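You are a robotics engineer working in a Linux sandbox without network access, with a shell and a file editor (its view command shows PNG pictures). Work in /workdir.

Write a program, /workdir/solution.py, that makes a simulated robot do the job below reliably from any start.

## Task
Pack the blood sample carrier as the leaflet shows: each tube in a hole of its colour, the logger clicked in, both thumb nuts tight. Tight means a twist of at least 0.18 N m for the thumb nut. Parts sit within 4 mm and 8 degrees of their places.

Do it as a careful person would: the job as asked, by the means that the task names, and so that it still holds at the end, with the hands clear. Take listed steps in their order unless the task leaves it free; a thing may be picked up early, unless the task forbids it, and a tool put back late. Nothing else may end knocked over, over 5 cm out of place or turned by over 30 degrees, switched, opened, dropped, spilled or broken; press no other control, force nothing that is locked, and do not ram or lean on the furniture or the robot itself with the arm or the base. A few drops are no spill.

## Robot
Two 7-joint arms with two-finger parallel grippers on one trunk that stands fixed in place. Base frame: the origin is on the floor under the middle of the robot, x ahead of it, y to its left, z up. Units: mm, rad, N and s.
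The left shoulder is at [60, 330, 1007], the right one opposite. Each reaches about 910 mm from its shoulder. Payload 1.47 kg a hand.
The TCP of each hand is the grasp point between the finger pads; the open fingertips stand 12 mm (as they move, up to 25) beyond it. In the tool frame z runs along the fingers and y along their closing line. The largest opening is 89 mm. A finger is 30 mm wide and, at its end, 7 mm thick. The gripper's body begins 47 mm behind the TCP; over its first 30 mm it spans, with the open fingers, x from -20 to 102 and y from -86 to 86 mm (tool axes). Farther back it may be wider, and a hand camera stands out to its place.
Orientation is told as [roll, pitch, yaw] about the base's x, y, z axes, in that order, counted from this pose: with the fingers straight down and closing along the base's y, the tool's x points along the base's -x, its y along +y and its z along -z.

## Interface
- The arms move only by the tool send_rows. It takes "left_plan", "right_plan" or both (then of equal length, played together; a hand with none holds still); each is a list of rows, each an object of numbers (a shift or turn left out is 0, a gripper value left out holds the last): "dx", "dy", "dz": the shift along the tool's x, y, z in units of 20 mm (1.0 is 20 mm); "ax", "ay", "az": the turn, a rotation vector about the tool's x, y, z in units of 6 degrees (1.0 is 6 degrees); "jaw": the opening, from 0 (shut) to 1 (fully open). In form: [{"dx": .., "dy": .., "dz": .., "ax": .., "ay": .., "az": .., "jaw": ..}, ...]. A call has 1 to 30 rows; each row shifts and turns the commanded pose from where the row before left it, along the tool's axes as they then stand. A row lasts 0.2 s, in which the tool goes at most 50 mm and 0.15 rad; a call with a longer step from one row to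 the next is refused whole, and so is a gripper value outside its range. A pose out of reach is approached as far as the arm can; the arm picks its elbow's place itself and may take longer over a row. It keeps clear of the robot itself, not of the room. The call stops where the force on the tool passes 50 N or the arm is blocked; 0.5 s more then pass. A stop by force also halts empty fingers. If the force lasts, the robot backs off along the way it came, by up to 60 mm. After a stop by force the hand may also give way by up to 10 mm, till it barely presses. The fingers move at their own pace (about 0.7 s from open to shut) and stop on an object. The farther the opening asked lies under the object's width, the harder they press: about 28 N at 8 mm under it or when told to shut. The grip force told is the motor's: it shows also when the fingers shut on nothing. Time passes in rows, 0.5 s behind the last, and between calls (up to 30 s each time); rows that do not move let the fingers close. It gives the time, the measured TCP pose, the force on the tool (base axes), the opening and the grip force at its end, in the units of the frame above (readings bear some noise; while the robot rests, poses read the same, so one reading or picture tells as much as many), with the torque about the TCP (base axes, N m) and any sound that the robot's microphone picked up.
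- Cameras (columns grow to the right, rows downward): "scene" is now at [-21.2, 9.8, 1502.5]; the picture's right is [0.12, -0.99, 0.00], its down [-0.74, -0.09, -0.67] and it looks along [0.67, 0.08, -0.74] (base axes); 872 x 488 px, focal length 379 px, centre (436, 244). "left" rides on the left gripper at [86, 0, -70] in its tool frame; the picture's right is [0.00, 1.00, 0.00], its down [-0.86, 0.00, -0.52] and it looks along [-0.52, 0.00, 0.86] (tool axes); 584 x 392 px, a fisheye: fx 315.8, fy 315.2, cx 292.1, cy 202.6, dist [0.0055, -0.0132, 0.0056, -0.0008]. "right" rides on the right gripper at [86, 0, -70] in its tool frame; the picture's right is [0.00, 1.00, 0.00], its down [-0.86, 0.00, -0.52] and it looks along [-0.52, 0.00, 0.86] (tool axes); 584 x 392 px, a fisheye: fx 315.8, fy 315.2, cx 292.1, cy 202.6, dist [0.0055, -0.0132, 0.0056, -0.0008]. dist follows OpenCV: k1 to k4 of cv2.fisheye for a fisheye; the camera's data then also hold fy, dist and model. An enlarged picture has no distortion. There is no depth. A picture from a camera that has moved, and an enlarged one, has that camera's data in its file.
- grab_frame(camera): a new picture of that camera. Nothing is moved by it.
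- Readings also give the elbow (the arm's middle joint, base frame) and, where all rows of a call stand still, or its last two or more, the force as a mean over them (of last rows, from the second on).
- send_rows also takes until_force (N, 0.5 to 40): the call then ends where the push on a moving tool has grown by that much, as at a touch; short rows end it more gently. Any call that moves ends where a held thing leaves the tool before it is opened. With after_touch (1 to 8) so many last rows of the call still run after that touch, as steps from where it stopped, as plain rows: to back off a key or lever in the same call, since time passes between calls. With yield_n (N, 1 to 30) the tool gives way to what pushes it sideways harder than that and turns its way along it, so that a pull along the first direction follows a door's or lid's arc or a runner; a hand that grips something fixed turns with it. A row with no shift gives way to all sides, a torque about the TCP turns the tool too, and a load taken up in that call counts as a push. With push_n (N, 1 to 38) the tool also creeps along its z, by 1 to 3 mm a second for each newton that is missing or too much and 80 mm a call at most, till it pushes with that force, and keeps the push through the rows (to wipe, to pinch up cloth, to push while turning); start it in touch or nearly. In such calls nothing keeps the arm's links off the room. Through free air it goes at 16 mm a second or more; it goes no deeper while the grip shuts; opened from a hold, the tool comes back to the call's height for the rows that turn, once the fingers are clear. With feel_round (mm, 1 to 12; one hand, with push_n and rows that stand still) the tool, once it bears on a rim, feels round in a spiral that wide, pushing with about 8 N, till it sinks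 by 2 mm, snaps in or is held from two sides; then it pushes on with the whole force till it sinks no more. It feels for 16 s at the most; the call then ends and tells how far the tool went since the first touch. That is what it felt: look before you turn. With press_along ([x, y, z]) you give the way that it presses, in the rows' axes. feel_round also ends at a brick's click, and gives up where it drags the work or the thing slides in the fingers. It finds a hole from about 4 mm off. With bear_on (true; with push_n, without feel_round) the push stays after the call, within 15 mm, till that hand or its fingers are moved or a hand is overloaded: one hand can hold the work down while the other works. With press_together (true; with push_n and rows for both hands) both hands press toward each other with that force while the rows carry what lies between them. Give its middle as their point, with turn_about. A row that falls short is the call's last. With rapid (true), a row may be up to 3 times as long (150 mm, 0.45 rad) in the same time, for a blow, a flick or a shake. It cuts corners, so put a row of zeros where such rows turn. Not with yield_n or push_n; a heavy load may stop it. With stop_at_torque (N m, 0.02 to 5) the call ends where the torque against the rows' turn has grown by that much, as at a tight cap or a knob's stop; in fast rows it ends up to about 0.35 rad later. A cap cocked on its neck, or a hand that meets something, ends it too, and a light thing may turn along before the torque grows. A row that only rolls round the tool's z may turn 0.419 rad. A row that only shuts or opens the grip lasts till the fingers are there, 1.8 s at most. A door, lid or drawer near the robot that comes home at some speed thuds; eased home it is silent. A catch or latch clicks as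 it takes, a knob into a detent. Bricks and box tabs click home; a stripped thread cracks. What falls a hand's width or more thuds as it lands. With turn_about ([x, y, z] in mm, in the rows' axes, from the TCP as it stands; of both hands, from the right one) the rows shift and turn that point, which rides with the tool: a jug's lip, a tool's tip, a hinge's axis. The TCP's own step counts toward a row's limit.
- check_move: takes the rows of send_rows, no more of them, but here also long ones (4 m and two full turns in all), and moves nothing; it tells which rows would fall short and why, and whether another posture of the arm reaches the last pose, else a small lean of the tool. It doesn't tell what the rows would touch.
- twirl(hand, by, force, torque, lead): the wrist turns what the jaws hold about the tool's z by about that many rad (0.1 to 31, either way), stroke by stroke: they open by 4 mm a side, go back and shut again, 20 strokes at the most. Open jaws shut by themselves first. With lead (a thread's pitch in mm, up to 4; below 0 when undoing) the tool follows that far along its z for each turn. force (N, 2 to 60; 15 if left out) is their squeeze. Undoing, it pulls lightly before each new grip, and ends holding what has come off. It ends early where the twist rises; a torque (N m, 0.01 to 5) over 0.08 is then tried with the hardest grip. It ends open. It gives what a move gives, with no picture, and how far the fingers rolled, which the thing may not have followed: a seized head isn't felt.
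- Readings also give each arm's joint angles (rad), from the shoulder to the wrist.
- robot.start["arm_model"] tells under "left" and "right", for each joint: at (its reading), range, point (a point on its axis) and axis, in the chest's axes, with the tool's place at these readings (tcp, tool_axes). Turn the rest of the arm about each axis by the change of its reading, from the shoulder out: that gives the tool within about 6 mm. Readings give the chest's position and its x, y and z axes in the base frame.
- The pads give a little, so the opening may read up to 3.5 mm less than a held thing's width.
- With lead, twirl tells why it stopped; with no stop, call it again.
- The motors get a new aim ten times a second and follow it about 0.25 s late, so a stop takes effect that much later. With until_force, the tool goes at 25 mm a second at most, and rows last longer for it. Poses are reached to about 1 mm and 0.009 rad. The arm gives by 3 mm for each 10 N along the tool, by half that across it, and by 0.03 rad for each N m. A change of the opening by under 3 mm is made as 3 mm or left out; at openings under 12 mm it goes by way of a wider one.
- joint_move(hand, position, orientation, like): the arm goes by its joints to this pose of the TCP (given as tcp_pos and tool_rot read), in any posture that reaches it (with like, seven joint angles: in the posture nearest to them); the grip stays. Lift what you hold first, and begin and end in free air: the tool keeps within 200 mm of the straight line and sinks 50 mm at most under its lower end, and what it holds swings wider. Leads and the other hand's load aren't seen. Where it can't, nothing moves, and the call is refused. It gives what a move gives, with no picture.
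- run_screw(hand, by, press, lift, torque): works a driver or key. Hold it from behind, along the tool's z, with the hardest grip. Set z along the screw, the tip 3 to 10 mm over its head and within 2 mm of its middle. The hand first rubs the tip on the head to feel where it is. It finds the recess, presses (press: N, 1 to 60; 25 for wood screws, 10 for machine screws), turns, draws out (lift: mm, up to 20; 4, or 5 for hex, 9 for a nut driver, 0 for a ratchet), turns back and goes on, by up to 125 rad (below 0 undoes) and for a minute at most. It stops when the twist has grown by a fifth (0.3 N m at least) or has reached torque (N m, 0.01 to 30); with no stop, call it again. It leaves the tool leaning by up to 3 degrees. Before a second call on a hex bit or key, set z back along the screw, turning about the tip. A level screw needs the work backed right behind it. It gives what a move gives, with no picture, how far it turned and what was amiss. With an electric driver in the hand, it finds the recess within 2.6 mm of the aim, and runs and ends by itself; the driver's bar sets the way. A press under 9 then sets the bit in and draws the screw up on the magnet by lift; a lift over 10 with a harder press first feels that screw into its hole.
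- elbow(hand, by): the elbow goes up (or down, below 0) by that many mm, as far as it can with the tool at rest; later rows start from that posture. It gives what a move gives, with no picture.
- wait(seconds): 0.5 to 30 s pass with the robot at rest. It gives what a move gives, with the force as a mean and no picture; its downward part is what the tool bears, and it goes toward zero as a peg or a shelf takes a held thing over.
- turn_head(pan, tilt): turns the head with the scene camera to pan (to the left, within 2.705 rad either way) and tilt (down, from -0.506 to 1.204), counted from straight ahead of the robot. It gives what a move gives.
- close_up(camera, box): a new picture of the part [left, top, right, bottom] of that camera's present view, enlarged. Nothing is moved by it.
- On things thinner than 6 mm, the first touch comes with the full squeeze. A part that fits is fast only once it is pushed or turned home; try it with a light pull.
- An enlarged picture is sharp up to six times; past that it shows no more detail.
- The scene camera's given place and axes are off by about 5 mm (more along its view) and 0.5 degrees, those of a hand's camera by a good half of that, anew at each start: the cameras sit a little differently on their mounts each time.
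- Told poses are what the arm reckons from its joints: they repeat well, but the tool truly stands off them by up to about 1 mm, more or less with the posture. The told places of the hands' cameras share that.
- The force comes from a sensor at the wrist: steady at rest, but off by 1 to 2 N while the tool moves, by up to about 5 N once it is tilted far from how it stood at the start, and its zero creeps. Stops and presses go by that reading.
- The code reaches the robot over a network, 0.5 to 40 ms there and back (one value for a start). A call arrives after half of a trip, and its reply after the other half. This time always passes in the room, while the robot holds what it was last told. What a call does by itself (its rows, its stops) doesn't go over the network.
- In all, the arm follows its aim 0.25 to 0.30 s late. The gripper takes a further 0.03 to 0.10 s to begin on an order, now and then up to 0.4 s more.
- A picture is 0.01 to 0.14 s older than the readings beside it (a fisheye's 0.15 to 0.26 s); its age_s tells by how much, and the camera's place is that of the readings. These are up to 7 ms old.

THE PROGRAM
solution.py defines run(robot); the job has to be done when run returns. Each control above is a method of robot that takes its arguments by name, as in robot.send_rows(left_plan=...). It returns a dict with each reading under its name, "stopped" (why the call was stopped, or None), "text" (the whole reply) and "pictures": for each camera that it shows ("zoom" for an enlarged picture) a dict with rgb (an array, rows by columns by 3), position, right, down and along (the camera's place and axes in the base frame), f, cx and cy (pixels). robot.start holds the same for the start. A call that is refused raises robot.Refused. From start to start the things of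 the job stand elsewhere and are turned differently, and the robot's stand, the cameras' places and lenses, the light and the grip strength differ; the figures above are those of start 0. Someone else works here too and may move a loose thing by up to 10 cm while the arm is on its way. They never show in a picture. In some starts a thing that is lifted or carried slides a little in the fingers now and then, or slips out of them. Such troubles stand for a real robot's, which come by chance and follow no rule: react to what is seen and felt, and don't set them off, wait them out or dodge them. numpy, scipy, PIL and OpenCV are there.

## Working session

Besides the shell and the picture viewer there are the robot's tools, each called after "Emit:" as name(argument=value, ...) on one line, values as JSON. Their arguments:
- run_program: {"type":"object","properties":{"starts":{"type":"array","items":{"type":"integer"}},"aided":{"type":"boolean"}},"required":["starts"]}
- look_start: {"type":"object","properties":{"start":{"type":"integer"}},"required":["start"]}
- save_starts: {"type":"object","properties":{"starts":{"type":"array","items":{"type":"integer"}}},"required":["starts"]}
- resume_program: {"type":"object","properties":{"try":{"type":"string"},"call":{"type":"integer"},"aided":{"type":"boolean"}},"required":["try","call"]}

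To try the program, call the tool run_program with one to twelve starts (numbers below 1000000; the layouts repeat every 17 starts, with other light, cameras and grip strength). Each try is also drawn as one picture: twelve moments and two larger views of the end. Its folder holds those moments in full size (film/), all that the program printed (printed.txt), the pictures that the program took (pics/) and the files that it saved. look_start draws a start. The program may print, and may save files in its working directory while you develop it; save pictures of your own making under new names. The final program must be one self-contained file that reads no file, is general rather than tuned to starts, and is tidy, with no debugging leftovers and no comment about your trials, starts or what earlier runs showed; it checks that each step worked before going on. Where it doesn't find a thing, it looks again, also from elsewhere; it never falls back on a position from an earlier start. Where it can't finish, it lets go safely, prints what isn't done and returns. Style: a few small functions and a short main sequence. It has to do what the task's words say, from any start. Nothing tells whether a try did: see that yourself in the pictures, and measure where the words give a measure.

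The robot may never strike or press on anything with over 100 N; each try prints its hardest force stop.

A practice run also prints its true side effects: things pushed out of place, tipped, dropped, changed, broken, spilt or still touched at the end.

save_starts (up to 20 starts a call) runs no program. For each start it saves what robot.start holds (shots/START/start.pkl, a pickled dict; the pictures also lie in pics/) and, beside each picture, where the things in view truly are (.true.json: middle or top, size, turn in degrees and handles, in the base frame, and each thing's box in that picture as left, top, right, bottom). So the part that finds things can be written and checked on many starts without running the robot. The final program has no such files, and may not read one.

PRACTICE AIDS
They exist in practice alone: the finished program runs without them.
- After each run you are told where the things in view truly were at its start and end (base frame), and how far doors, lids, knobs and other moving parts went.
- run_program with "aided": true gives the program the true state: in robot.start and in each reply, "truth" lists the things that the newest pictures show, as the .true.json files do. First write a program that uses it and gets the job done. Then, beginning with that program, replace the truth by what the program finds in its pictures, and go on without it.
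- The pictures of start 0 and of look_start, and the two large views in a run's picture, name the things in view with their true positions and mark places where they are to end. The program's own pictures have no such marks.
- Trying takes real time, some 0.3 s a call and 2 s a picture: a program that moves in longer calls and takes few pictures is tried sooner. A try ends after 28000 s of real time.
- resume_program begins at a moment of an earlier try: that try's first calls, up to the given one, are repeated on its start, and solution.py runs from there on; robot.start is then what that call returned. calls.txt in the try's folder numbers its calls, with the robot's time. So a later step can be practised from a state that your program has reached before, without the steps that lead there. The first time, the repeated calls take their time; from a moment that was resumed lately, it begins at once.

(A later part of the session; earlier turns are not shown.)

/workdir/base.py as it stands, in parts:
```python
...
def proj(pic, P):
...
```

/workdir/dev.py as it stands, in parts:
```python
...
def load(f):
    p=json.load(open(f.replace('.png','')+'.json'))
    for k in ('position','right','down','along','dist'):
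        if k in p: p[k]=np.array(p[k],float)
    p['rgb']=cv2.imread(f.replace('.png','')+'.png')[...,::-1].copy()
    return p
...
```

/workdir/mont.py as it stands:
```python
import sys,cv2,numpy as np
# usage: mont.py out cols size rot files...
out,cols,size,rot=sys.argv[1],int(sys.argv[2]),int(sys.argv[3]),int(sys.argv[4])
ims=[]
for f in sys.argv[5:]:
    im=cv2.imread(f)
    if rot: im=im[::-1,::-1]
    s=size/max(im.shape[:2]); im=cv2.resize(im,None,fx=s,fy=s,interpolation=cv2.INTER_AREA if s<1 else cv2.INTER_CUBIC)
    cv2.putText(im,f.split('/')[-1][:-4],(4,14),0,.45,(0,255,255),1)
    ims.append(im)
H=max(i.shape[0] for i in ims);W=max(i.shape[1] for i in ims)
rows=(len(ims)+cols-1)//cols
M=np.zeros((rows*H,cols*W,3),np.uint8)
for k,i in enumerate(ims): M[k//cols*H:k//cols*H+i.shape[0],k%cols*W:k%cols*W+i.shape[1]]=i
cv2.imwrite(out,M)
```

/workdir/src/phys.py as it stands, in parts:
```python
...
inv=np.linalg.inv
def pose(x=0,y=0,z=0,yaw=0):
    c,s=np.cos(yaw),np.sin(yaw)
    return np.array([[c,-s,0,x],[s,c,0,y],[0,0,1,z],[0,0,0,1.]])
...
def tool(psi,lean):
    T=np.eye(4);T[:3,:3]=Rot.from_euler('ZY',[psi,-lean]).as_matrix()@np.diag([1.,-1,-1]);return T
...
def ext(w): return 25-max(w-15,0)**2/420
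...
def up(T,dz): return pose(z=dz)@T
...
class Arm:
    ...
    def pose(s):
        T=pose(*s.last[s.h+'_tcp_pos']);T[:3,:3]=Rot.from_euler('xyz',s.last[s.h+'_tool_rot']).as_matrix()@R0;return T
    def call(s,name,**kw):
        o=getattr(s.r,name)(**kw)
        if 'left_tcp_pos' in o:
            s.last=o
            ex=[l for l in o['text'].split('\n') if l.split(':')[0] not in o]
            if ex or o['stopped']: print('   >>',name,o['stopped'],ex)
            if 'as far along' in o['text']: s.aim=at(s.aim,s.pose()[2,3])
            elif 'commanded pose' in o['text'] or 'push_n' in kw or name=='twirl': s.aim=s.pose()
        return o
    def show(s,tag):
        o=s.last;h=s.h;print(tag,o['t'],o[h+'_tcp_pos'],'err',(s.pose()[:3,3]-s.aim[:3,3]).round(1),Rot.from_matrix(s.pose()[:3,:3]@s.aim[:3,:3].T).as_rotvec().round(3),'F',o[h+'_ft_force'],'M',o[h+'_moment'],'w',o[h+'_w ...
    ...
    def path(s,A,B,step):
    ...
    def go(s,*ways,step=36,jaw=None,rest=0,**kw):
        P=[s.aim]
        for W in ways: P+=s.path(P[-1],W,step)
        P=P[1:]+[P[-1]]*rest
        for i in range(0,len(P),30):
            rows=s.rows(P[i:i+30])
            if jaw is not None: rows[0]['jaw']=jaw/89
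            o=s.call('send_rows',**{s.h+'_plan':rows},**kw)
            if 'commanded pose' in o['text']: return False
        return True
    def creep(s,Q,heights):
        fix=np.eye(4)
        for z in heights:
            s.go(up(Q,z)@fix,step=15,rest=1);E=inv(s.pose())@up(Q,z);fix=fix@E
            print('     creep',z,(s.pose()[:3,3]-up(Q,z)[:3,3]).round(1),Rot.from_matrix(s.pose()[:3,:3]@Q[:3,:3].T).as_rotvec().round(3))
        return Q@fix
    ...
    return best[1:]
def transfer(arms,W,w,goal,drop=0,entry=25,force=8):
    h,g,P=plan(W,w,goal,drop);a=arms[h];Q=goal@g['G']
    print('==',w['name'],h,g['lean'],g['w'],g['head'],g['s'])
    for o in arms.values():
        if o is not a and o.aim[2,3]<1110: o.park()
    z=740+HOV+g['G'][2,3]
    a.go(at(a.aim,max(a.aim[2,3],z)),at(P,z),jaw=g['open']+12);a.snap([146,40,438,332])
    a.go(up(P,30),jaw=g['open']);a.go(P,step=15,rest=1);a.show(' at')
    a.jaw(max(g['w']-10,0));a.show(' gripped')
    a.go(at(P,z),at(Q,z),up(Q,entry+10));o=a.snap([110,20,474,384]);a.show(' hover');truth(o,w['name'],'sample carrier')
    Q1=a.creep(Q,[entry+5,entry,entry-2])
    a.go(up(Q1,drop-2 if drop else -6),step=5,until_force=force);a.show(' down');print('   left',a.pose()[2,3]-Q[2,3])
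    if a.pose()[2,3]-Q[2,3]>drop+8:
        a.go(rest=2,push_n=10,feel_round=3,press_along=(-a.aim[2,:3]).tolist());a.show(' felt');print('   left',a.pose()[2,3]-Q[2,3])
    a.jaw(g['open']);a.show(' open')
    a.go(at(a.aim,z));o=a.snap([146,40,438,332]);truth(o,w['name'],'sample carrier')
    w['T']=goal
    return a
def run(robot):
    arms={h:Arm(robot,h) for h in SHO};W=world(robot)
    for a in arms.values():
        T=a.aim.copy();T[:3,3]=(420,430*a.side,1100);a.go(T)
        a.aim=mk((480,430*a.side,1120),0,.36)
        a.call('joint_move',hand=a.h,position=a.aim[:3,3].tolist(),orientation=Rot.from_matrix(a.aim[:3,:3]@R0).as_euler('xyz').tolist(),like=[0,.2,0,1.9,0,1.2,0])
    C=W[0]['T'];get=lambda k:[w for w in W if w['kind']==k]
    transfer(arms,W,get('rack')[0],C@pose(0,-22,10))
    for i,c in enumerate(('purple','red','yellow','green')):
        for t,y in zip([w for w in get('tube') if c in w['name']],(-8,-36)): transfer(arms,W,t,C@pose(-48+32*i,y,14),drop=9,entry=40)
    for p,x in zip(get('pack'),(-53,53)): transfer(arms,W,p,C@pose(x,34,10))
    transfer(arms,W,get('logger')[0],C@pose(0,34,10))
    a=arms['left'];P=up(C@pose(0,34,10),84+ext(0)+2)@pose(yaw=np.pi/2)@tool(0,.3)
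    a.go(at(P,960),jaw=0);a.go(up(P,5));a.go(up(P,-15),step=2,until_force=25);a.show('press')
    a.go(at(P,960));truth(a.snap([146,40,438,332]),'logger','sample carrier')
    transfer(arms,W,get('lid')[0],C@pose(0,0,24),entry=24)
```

View /workdir/runs/011_start12/film.png

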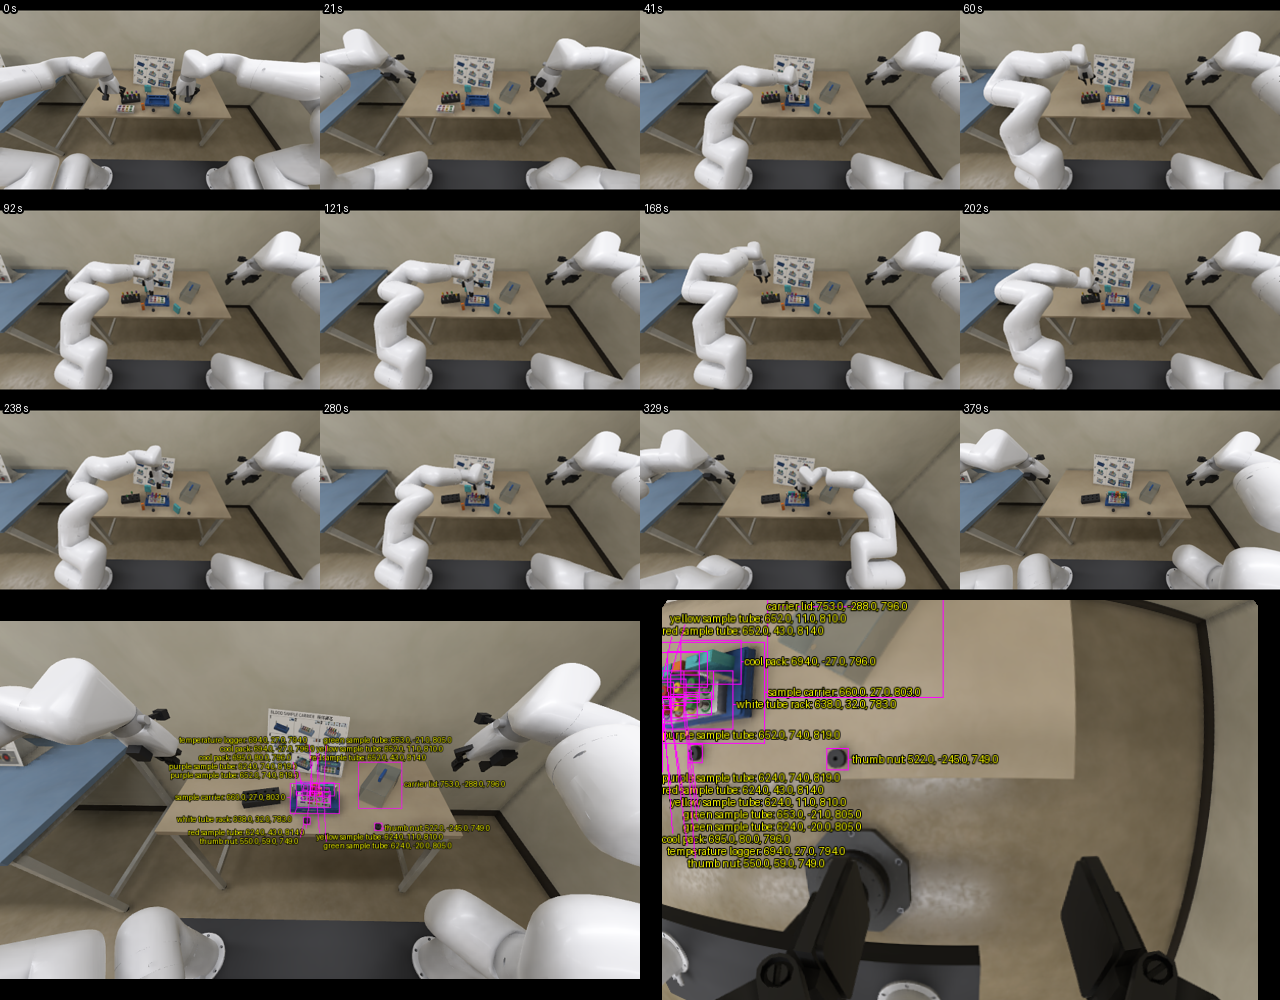

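```bash
cd /workdir && python3 - <<'E'
s=open('src/phys.py').read()
s=s.replace("if l.split(':')[0] not in o]","if l.split(':')[0] not in s.r.start and not l.startswith('stopped')]")
s=s.replace("E=inv(s.pose())@up(Q,z);fix=fix@E","E=inv(s.pose())@up(Q,z);fix=fix@pose(*(.6*E[:3,3]))")
s=s.replace("rows[0]['jaw']=jaw/89","rows[0]['jaw']=min(jaw/89,1)")
s=s.replace("C@pose(0,-22,10))","C@pose(1.2,-22,12),force=3)").replace("y,14),drop=9","y,16),drop=7").replace("pose(x,34,10)","pose(x,34,12)").replace("C@pose(0,34,10)","C@pose(0,34,12)")
s=s.replace("entry=25,force=8","entry=23,force=5")
s=s.replace("84+ext(0)+2)@pose(yaw=np.pi/2)@tool(0,.3)","84+ext(0))@pose(yaw=np.pi/2)@tool(0,0)").replace("a.go(up(P,-15),step=2,until_force=25);a.show('press')","a.go(up(P,-5),step=1,until_force=3);a.show('touch')\n    for f in (4,8,12,16,20,25): a.go(rest=6,push_n=f);a.show('press')")
s=s.replace("C@pose(0,0,24),entry=24)","C@pose(0,0,24),entry=22)")
open('src/phys.py','w').write(s);open('solution.py','w').write(s)
E
```

```text
(no output)
```

Emit:
run_program(starts=[12], aided=true)

```text
start 12: the program ran to its end; ended at 464 s after 253 calls; force stops 0; side effects: sc red1 on the floor; picture: runs/012_start12/film.png
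truly, at the start (base frame, mm): sample carrier middle [660.0, 27.0, 803.0], turned -91.0 degrees; white tube rack middle [549.0, 295.0, 761.0], turned -91.0 degrees; carrier lid middle [753.0, -288.0, 796.0], turned 148.0 degrees; purple sample tube middle [661.0, 255.0, 788.0], turned -79.0 degrees; purple sample tube middle [706.0, 222.0, 788.0], turned -79.0 degrees; red sample tube middle [646.0, 333.0, 788.0], turned -29.0 degrees; red sample tube middle [691.0, 301.0, 788.0], turned -29.0 degrees; yellow sample tube middle [669.0, 215.0, 788.0], turned -104.0 degrees; yellow sample tube middle [684.0, 340.0, 788.0], turned -104.0 degrees; green sample tube middle [654.0, 294.0, 788.0], turned -54.0 degrees; green sample tube middle [699.0, 262.0, 788.0], turned -54.0 degrees; cool pack middle [797.0, 126.0, 784.0], turned -96.0 degrees; cool pack middle [546.0, -140.0, 784.0], turned -140.0 degrees; temperature logger middle [563.0, 147.0, 782.0], turned -75.0 degrees; thumb nut middle [522.0, -245.0, 749.0], turned -57.0 degrees; thumb nut middle [550.0, 59.0, 749.0], turned -142.0 degrees
truly, at the end (base frame, mm): sample carrier middle [660.0, 27.0, 803.0], turned -91.0 degrees; white tube rack middle [638.0, 16.0, 784.0], turned -91.0 degrees; carrier lid middle [708.0, -48.0, 850.0], turned 90.0 degrees; purple sample tube middle [652.0, 69.0, 805.0], turned 179.0 degrees; purple sample tube middle [625.0, 70.0, 805.0], turned 179.0 degrees; red sample tube middle [652.0, 38.0, 810.0], turned -114.0 degrees; red sample tube middle [354.0, 47.0, 7.0], turned -126.0 degrees; yellow sample tube middle [853.0, 51.0, 747.0], turned 5.0 degrees; yellow sample tube middle [554.0, 52.0, 757.0], turned -161.0 degrees; green sample tube middle [653.0, -26.0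, 819.0], turned -159.0 degrees; green sample tube middle [565.0, 49.0, 747.0], turned -166.0 degrees; cool pack middle [693.0, 80.0, 796.0], turned -91.0 degrees; cool pack middle [694.0, -27.0, 796.0], turned -91.0 degrees; temperature logger middle [694.0, 27.0, 794.0], turned -91.0 degrees; thumb nut middle [522.0, -245.0, 749.0], turned -57.0 degrees; thumb nut middle [537.0, 63.0, 749.0], turned -141.0 degrees
["right joints allow a turn about the tool's z of: [0.175, -3.84]"]
     creep 27 [ 25.8 -85.9  80.5] [-0.042  0.003  0.102]
   >> send_rows None ['right hand out of reach, approached as far as the arm can: row 1 (row 1: the arm would meet the other arm; short by 11.0 mm and 0.0 rad)', "right joints allow a turn about the tool's z of: [0.175, -0.175]"]
     creep 22 [ 26.1 -85.4  84.8] [-0.038  0.004  0.101]
   >> send_rows stopped in row 2 (right hand): the arm was blocked; the commanded pose is now the measured one ['right hand out of reach, approached as far as the arm can: row 1 (row 1: the arm would meet the other arm; short by 12.0 mm and 0.0 rad)', "right joints allow a turn about the tool's z of: [3.142, -3.84]", 'stops so far: 1']
     creep 20 [ 25.7 -85.   87. ] [-0.041  0.001  0.099]
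   >> send_rows stopped in row 3 (right hand): the force on the tool changed by as much as was asked; the commanded pose now lies on the row's line, as far along as the tool got ["right joints allow a turn about the tool's z of: [3.142, -3.84]", 'stops so far: 1']
 down 454.9 [683.4, -56.0, 979.9] err [  23.3 -100.2    0. ] [-0.015 -0.001  0.039] F [0.3, -0.3, -3.8] M [-0.09, -0.06, -0.09] w 76.3 25.2
   left 103.60261147795381
   >> send_rows stopped in row 2 (right hand): it sank and bears again, or is held from two sides; the commanded pose is now the measured one ['left_mean force: [0.21, 0.02, 0.1]', 'right_mean force: [-0.02, -0.23, 0.6]', "right joints allow a turn about the tool's z of: [3.142, -3.84]", 'the right tool went since the first touch: [1.5, 1.4, -33.7]', 'stops so far: 1']
 felt 461.0 [684.6, -54.5, 929.1] err [0. 0. 0.] [0. 0. 0.] F [-0.4, 0.0, -2.0] M [0.13, -0.05, 0.02] w 76.3 24.9
   left 52.80261147795386
   >> send_rows None ['left_mean force: [0.28, -0.09, 0.17]', 'right_mean force: [-0.12, -0.98, -1.4]', "right joints allow a turn about the tool's z of: [3.142, -3.84]", 'stops so far: 1']
 open 462.2 [685.0, -55.0, 928.7] err [ 0.4 -0.5 -0.4] [0.002 0.    0.001] F [0.0, -1.8, -0.8] M [-0.02, -0.02, -0.01] w 88.3 1.0
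   >> send_rows None ["right joints allow a turn about the tool's z of: [2.793, -3.84]", 'stops so far: 1']
   >> send_rows None ['left_mean force: [0.15, -0.05, 0.24]', 'right_mean force: [-0.38, 0.1, -0.35]', "right joints allow a turn about the tool's z of: [2.793, -3.84]", 'stops so far: 1']
      T sample carrier [660.0, 27.0, 803.0] -91.0 0 [740.0, 866.0]
      T carrier lid [708.0, -48.0, 850.0] 90.0 30 [740.0, 959.0]
```

```bash
cd /workdir && python3 - <<'E'
import re
L=open('runs/012_start12/printed.txt').read().split('\n')
out=[]
for l in L:
    l=re.sub(r'"\w+ joints allow[^"]*",? ?','',l); l=re.sub(r"'\w+_mean force[^']*',? ?",'',l); l=re.sub('the commanded pose[^\[]*','',l)
    if l.strip().endswith('None []'): continue
    out.append(l[:200])
print('\n'.join(out[:22])); i=[k for k,l in enumerate(out) if 'temperature logger left' in l][0]; print('\n'.join(out[i:i+42]))
E
```

```text
== white tube rack left 10 56 0 0
 at 36.2 [549.2, 297.5, 787.9] err [ 0.2  0.1 -0.4] [0.001 0.002 0.001] F [0.3, -0.1, 0.7] M [0.05, 0.04, -0.01] w 70.1 0.1
 gripped 37.4 [549.2, 297.5, 788.0] err [ 0.2  0.1 -0.3] [ 0.001 -0.     0.002] F [0.4, -0.1, 0.7] M [0.0, 0.02, 0.01] w 55.9 24.3
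 hover 42.1 [637.4, 28.2, 833.1] err [-0.6 -0.4 -0.2] [0.001 0.002 0.001] F [0.3, -0.2, -0.5] M [0.06, 0.05, -0.01] w 55.9 24.6
      T sample carrier [660.0, 27.0, 803.0] -91.0 0 [740.0, 866.0]
      T white tube rack [637.0, 26.0, 806.0] -91.0 0 [785.0, 827.0]
     creep 28 [-0.3 -0.6 -0.6] [0.002 0.002 0.001]
     creep 23 [-0.5  0.2 -0.3] [0.002 0.002 0.001]
     creep 21 [-0.2  0.3  0.2] [0.002 0.002 0.001]
   >> send_rows stopped in row 3 (left hand): the force on the tool changed by as much as was asked; []
 down 46.3 [638.7, 28.2, 819.9] err [ 0.  -0.4  0. ] [0.001 0.002 0.001] F [-0.1, -0.3, 0.8] M [-0.08, 0.05, -0.03] w 55.9 24.4
   left 19.616659302103926
   >> send_rows stopped in row 2 (left hand): it sank and bears again, or is held from two sides; ['the left tool went since the first touch: [-2.0, 0.4, -6.8]']
 felt 51.2 [637.1, 28.5, 813.3] err [0. 0. 0.] [0. 0. 0.] F [-0.1, 0.0, 0.5] M [0.02, 0.0, 0.0] w 55.9 23.4
   left 13.016659302103903
 open 52.4 [637.2, 28.5, 813.3] err [0.1 0.  0. ] [0. 0. 0.] F [0.3, -0.5, 0.5] M [0.1, 0.05, 0.0] w 69.6 0.0
      T sample carrier [660.0, 27.0, 803.0] -91.0 0 [740.0, 866.0]
      T white tube rack [637.0, 25.0, 786.0] -91.0 5 [759.0, 814.0]
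== purple sample tube left 5 16 0 0
 at 62.2 [659.9, 254.6, 842.0] err [ 0.5 -0.1 -0.2] [-0.001  0.003  0.002] F [0.1, -0.2, 0.3] M [0.03, 0.02, 0.0] w 19.7 0.1
 gripped 63.6 [659.9, 254.6, 842.1] err [ 0.5 -0.1 -0.1] [-0.001  0.003  0.002] F [0.1, -0.2, 0.4] M [0.03, 0.03, 0.0] w 16.1 23.4
 hover 68.9 [652.7, 76.3, 902.0] err [-0.2 -0.5 -0.2] [ 0.003  0.004 -0.002] F [0.1, -0.3, 0.1] M [0.05, 0.02, 0.0] w 16.1 22.7
== temperature logger left 15 16 0 0
 at 399.9 [561.1, 154.0, 830.4] err [-0.6  2.3 -5.6] [ 0.008 -0.003  0.012] F [0.7, -0.4, 0.5] M [0.06, 0.09, -0.01] w 24.5 0.1
 gripped 401.1 [561.1, 154.0, 830.5] err [-0.6  2.3 -5.5] [ 0.008 -0.003  0.012] F [0.7, -0.3, 0.6] M [0.06, 0.08, -0.01] w 16.1 20.2
 hover 405.2 [694.1, 34.7, 874.8] err [ 0.   3.4 -6.2] [ 0.007 -0.003  0.009] F [0.5, -0.4, 0.1] M [0.08, 0.06, 0.01] w 16.1 20.4
      T sample carrier [660.0, 27.0, 803.0] -91.0 0 [740.0, 866.0]
      T temperature logger [695.0, 27.0, 818.0] -90.0 2 [775.0, 860.0]
     creep 28 [-0.3  3.2 -6.4] [ 0.005 -0.     0.009]
     creep 23 [ 0.3  2.5 -1.5] [ 0.011 -0.     0.011]
     creep 21 [0.5 2.  0.6] [ 0.012 -0.002  0.011]
   >> send_rows stopped in row 3 (left hand): the force on the tool changed by as much as was asked; []
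 down 409.5 [694.9, 32.8, 869.9] err [1.2 6.2 0. ] [ 0.01  -0.009  0.013] F [0.8, 0.2, 0.1] M [0.02, 0.1, -0.01] w 16.1 20.6
   left 21.871868489631424
   >> send_rows stopped in row 2 (left hand): it sank and bears again, or is held from two sides; ['the left tool went since the first touch: [-0.1, -1.3, -16.8]']
 felt 412.4 [695.1, 31.3, 852.8] err [0. 0. 0.] [0. 0. 0.] F [0.2, 0.6, 1.2] M [0.12, 0.08, 0.0] w 16.1 20.5
   left 4.771868489631402
 open 413.6 [695.1, 31.4, 852.7] err [ 0.   0.1 -0.1] [-0.002  0.     0.   ] F [0.3, -0.4, 0.3] M [0.07, 0.04, 0.01] w 24.0 0.0
      T sample carrier [660.0, 27.0, 803.0] -91.0 0 [740.0, 866.0]
      T temperature logger [694.0, 27.0, 795.0] -91.0 0 [753.0, 837.0]
   >> send_rows None ['left hand out of reach, approached as far as the arm can: row 13 (row 13: the arm is stretched; short by 7.0 mm and 0.052 rad)', ]
   >> send_rows stopped in row 7 (left hand): the force on the tool changed by as much as was asked; []
touch 423.2 [689.3, 29.2, 861.7] err [-4.7  2.8  0. ] [-0.004 -0.012 -0.054] F [0.3, -0.1, 0.9] M [0.03, 0.06, 0.02] w 0.0 19.3
press 425.0 [689.0, 29.0, 861.6] err [0. 0. 0.] [0. 0. 0.] F [0.1, 0.1, 4.2] M [0.06, 0.07, 0.02] w 0.0 19.1
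press 426.8 [690.1, 29.2, 861.4] err [0. 0. 0.] [0. 0. 0.] F [-0.7, 0.4, 7.4] M [0.08, 0.05, 0.02] w 0.0 18.9
press 428.6 [690.5, 29.4, 861.3] err [0. 0. 0.] [0. 0. 0.] F [-0.8, 0.5, 11.7] M [0.09, 0.08, 0.02] w 0.0 18.9
   >> send_rows None ['heard: snap']
press 430.4 [689.7, 29.4, 860.3] err [0. 0. 0.] [0. 0. 0.] F [-4.3, 2.3, 15.2] M [0.13, 0.19, 0.03] w 0.0 19.2
press 432.1 [689.7, 29.3, 860.3] err [0. 0. 0.] [0. 0. 0.] F [-7.0, 3.5, 20.1] M [0.16, 0.25, 0.04] w 0.0 18.7
press 433.9 [689.8, 29.3, 860.3] err [0. 0. 0.] [0. 0. 0.] F [-9.7, 4.7, 25.4] M [0.2, 0.33, 0.05] w 0.0 19.2
   >> send_rows None ['left hand out of reach, approached as far as the arm can: row 3 (row 3: the arm is stretched; short by 12.0 mm and 0.0 rad)', ]
      T sample carrier [660.0, 27.0, 803.0] -91.0 0 [740.0, 866.0]
      T temperature logger [694.0, 27.0, 794.0] -91.0 0 [752.0, 836.0]
== carrier lid right 20 76 90 0
   >> send_rows None ['left hand out of reach, approached as far as the arm can: row 2 (row 2: the arm is stretched; short by 12.0 mm and 0.0 rad)', ]
 at 445.0 [751.0, -289.8, 852.2] err [-0.6  0.4 -0.1] [ 0.003 -0.002 -0.007] F [-0.4, 0.2, -0.2] M [-0.04, -0.05, -0.01] w 88.8 0.1
 gripped 446.4 [751.2, -290.1, 852.4] err [-0.4  0.1  0.1] [ 0.003 -0.002 -0.006] F [-0.2, 0.2, 0.1] M [0.02, -0.35, -0.06] w 76.1 23.8
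   >> send_rows None ['right hand out of reach, approached as far as the arm can: row 13 (row 13: the arm would meet the other arm; short by 18.0 mm and 0.052 rad)', ]
 hover 450.5 [682.0, -58.6, 987.5] err [ 24.6 -85.6  79.2] [-0.049  0.005  0.102] F [-6.8, -41.1, 1.9] M [-0.85, 0.14, -0.08] w 76.1 25.5
      T sample carrier [660.0, 27.0, 803.0] -91.0 0 [740.0, 866.0]
      T carrier lid [683.0, -62.0, 932.0] 97.0 3 [868.0, 995.0]
     creep 27 [ 25.8 -85.9  80.5] [-0.042  0.003  0.102]
   >> send_rows None ['right hand out of reach, approached as far as the arm can: row 1 (row 1: the arm would meet the other arm; short by 11.0 mm and 0.0 rad)', ]
     creep 22 [ 26.1 -85.4  84.8] [-0.038  0.004  0.101]<stdin>:5: SyntaxWarning: invalid escape sequence '\['
```

```bash
cd /workdir && d=runs/011_start12/pics; ls $d/*zoom.png | wc -l; f=($(ls $d/*zoom.png)); python3 mont.py m.png 4 390 0 ${f[0]} ${f[1]} ${f[2]} ${f[3]} ${f[4]} ${f[22]} ${f[27]} ${f[28]} ${f[31]} ${f[33]} ${f[34]} ${f[35]}
```

```text
37
```

View /workdir/m.png

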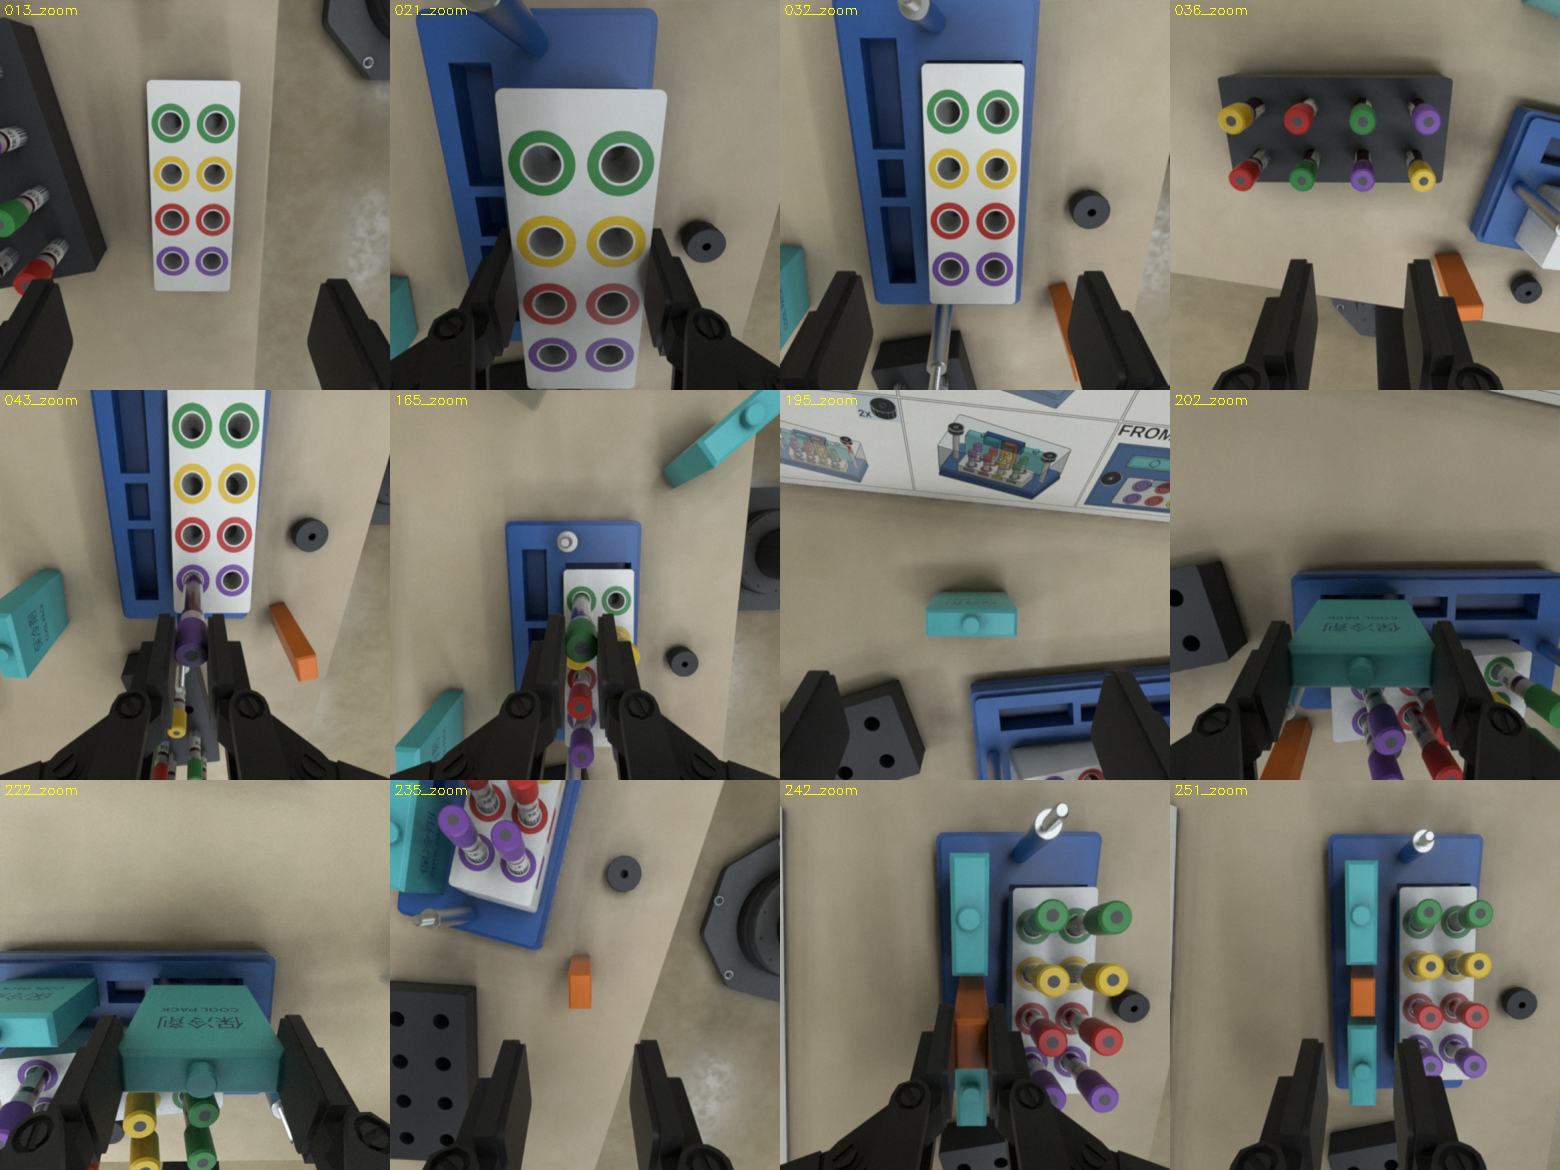

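```bash
cd /workdir && python3 mont.py m.png 6 260 0 $(for d in $(ls -d runs/008_start* runs/009_start* | sort -t t -k3 -n); do echo $d/pics/010_zoom.png; done) && python3 - <<'E'
import glob,cv2,numpy as np
for d in sorted(glob.glob('runs/00[89]_start*'),key=lambda s:int(s.split('start')[1])):
    print(d[-7:],*[np.median(cv2.imread(f'{d}/pics/{n}_zoom.png')[100:440,:,::-1].reshape(-1,3),0).astype(int) for n in('008','010','014','016')])
E
```

```text
_start0 [150 134 111] [141 127 112] [133 119 101] [136 122 104]
_start1 [158 143 120] [138 125 106] [138 128 111] [126 119 109]
_start2 [122 112  96] [115 105  96] [126 121 109] [120 115 102]
_start3 [158 143 116] [152 138 116] [142 130 107] [135 125 108]
_start4 [145 124  99] [136 117  97] [144 128 105] [142 128 110]
_start5 [158 136 112] [155 133 113] [135 117  96] [134 117 100]
_start6 [130 124 108] [127 123 114] [124 123 110] [122 124 115]
_start7 [127 114  95] [135 122 108] [105  94  77] [103  94  82]
_start8 [142 129 112] [153 139 123] [121 113 103] [124 118 114]
_start9 [185 169 144] [161 148 133] [203 182 153] [205 184 156]
start10 [163 135 108] [157 130 107] [138 125 106] [119 112 104]
start11 [149 135 108] [126 114  92] [148 133 106] [117 106  90]
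start12 [142 133 113] [135 128 115] [141 133 114] [139 132 117]
start13 [131 117  96] [121 108  91] [140 121  98] [137 121 106]
start14 [177 155 133] [137 124 116] [147 135 117] [152 141 123]
start15 [144 125 101] [132 115  96] [124 109  88] [131 117 101]
start16 [182 169 151] [156 148 140] [152 141 126] [143 135 122]
```

View /workdir/m.png

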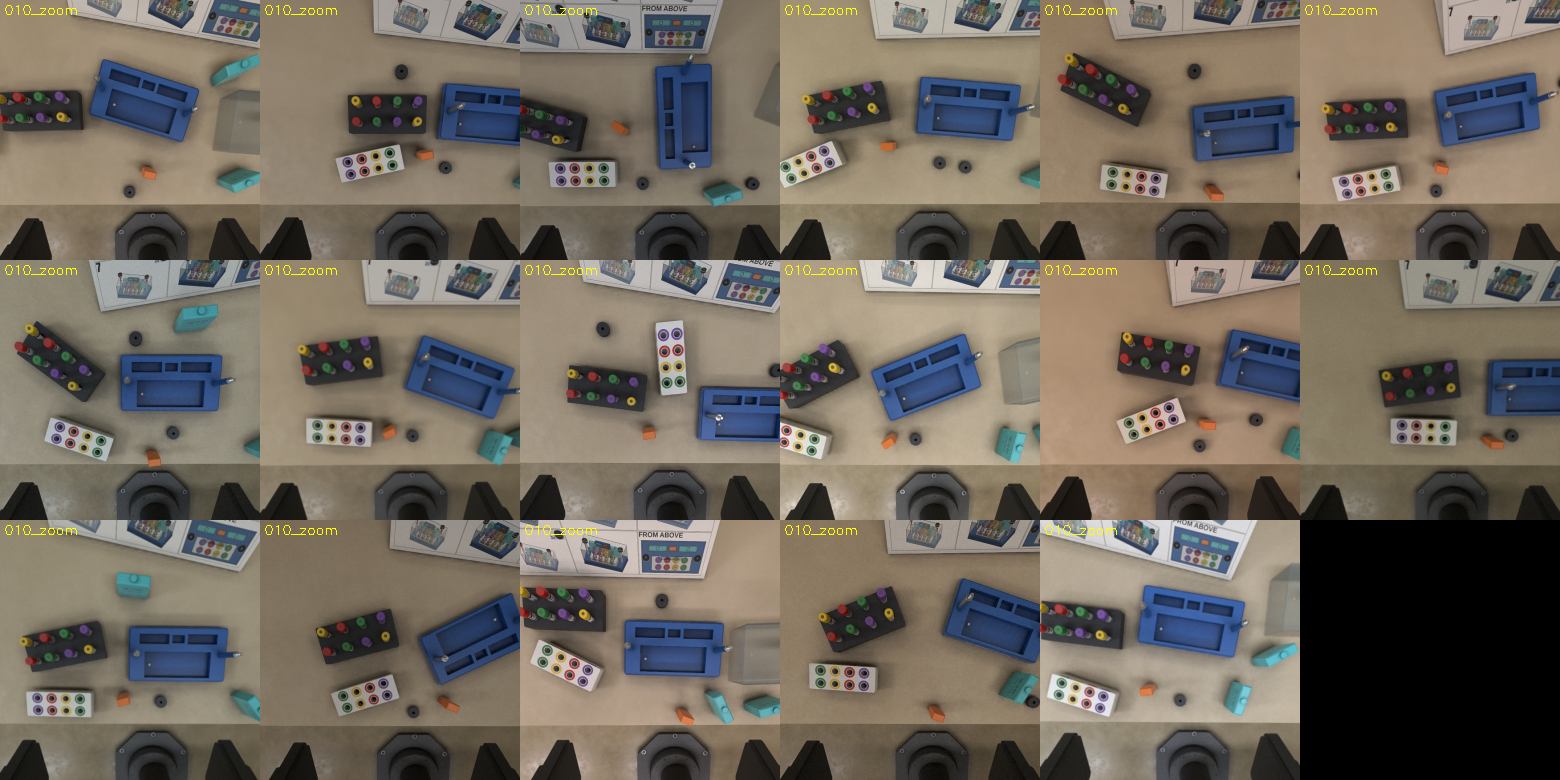

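```bash
cd /workdir && cat > src/col.py <<'E'
import sys;sys.path.insert(0,'.')
from dev import *
import glob,collections
S=collections.defaultdict(list)
for d in sorted(glob.glob('runs/00[89]_start*'),key=lambda s:int(s.split('start')[1])):
    n=int(d.split('start')[1]);th=json.load(open(f'shots/{n}/pics/000_scene.true.json'))['things']
    for k,f in enumerate(('008','010','014','016')):
        p=load(f'{d}/pics/{f}_zoom')
        if k%2==0: g=np.array([150,135,112])/np.median(p['rgb'][100:440].reshape(-1,3),0)
        im=cv2.GaussianBlur(p['rgb'].astype(np.float32)*g.astype(np.float32),(0,0),1); hsv=cv2.cvtColor(im,cv2.COLOR_RGB2HSV)
        def add(name,P):
            u,v=proj(p,P).astype(int)
            if 0<=u<584 and 0<=v<584: S[name].append(hsv[v,u])
        for t in th:
            y=np.radians(t['yaw']);R=np.array([[np.cos(y),-np.sin(y),0],[np.sin(y),np.cos(y),0],[0,0,1]]);c=np.r_[t['centre'][:2],740]
            loc={'sample carrier':[(0,14,31),(90,40,31),(0,-22,12)],'white tube rack':[(66,0,42),(-66,0,42),(0,0,42)],'carrier lid':[(0,0,113)],'cool pack':[(20,0,80),(-20,0,80)],'temperature logger':[(0,0,84)],'thumb nut':[(8,0,18),(-8,0,18)]}.get(t['name'],[(5.5,0,90),(0,5.5,90),(-5.5,0,90),(0,-5.5,90)])
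            for l in loc: add(t['name'],c+R@l)
            if 'lid' in t['name']:
                for l in((60,30,87),(-60,-30,87)): add('lidtop',c+R@l)
        for x in (505,):
            for y in range(-500,500,50): add('table',[x,y,740])
for k,v in S.items(): print(k,len(v),*[np.percentile(np.array(v)[:,i],[3,10,50,90,97]).round(2 if i==1 else 0) for i in range(3)])
E
python3 src/col.py
```

```text
sample carrier 106 [217. 217. 218. 220. 220.] [0.52 0.54 0.59 0.62 0.64] [106. 111. 132. 146. 153.]
white tube rack 102 [21. 25. 37. 44. 48.] [0.01 0.02 0.04 0.07 0.08] [163. 174. 195. 211. 225.]
purple sample tube 260 [ 31. 268. 272. 277. 286.] [0.05 0.15 0.44 0.5  0.5 ] [ 37.  60. 117. 134. 139.]
red sample tube 252 [  1.   1.   2.  35. 356.] [0.1  0.24 0.67 0.73 0.75] [ 41.  82. 136. 155. 161.]
yellow sample tube 250 [37. 42. 46. 47. 48.] [0.12 0.3  0.7  0.77 0.8 ] [ 43.  85. 163. 187. 192.]
green sample tube 256 [ 62. 115. 126. 129. 160.] [0.03 0.13 0.46 0.51 0.54] [ 35.  45. 104. 116. 121.]
thumb nut 154 [ 18.  34. 241. 317. 337.] [0.01 0.01 0.03 0.08 0.18] [31. 43. 62. 69. 83.]
table 731 [34. 35. 37. 39. 49.] [0.21 0.22 0.24 0.25 0.29] [134. 144. 160. 175. 186.]
lidtop 61 [42. 43. 46. 52. 70.] [0.08 0.11 0.14 0.17 0.18] [102. 112. 124. 130. 139.]
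cool pack 129 [178. 180. 182. 184. 184.] [0.37 0.39 0.42 0.5  0.52] [150. 154. 168. 182. 188.]
temperature logger 34 [20. 20. 21. 22. 22.] [0.62 0.63 0.68 0.72 0.75] [169. 177. 197. 218. 223.]
carrier lid 31 [216. 217. 218. 219. 219.] [0.53 0.55 0.61 0.64 0.65] [125. 130. 138. 152. 155.]
```

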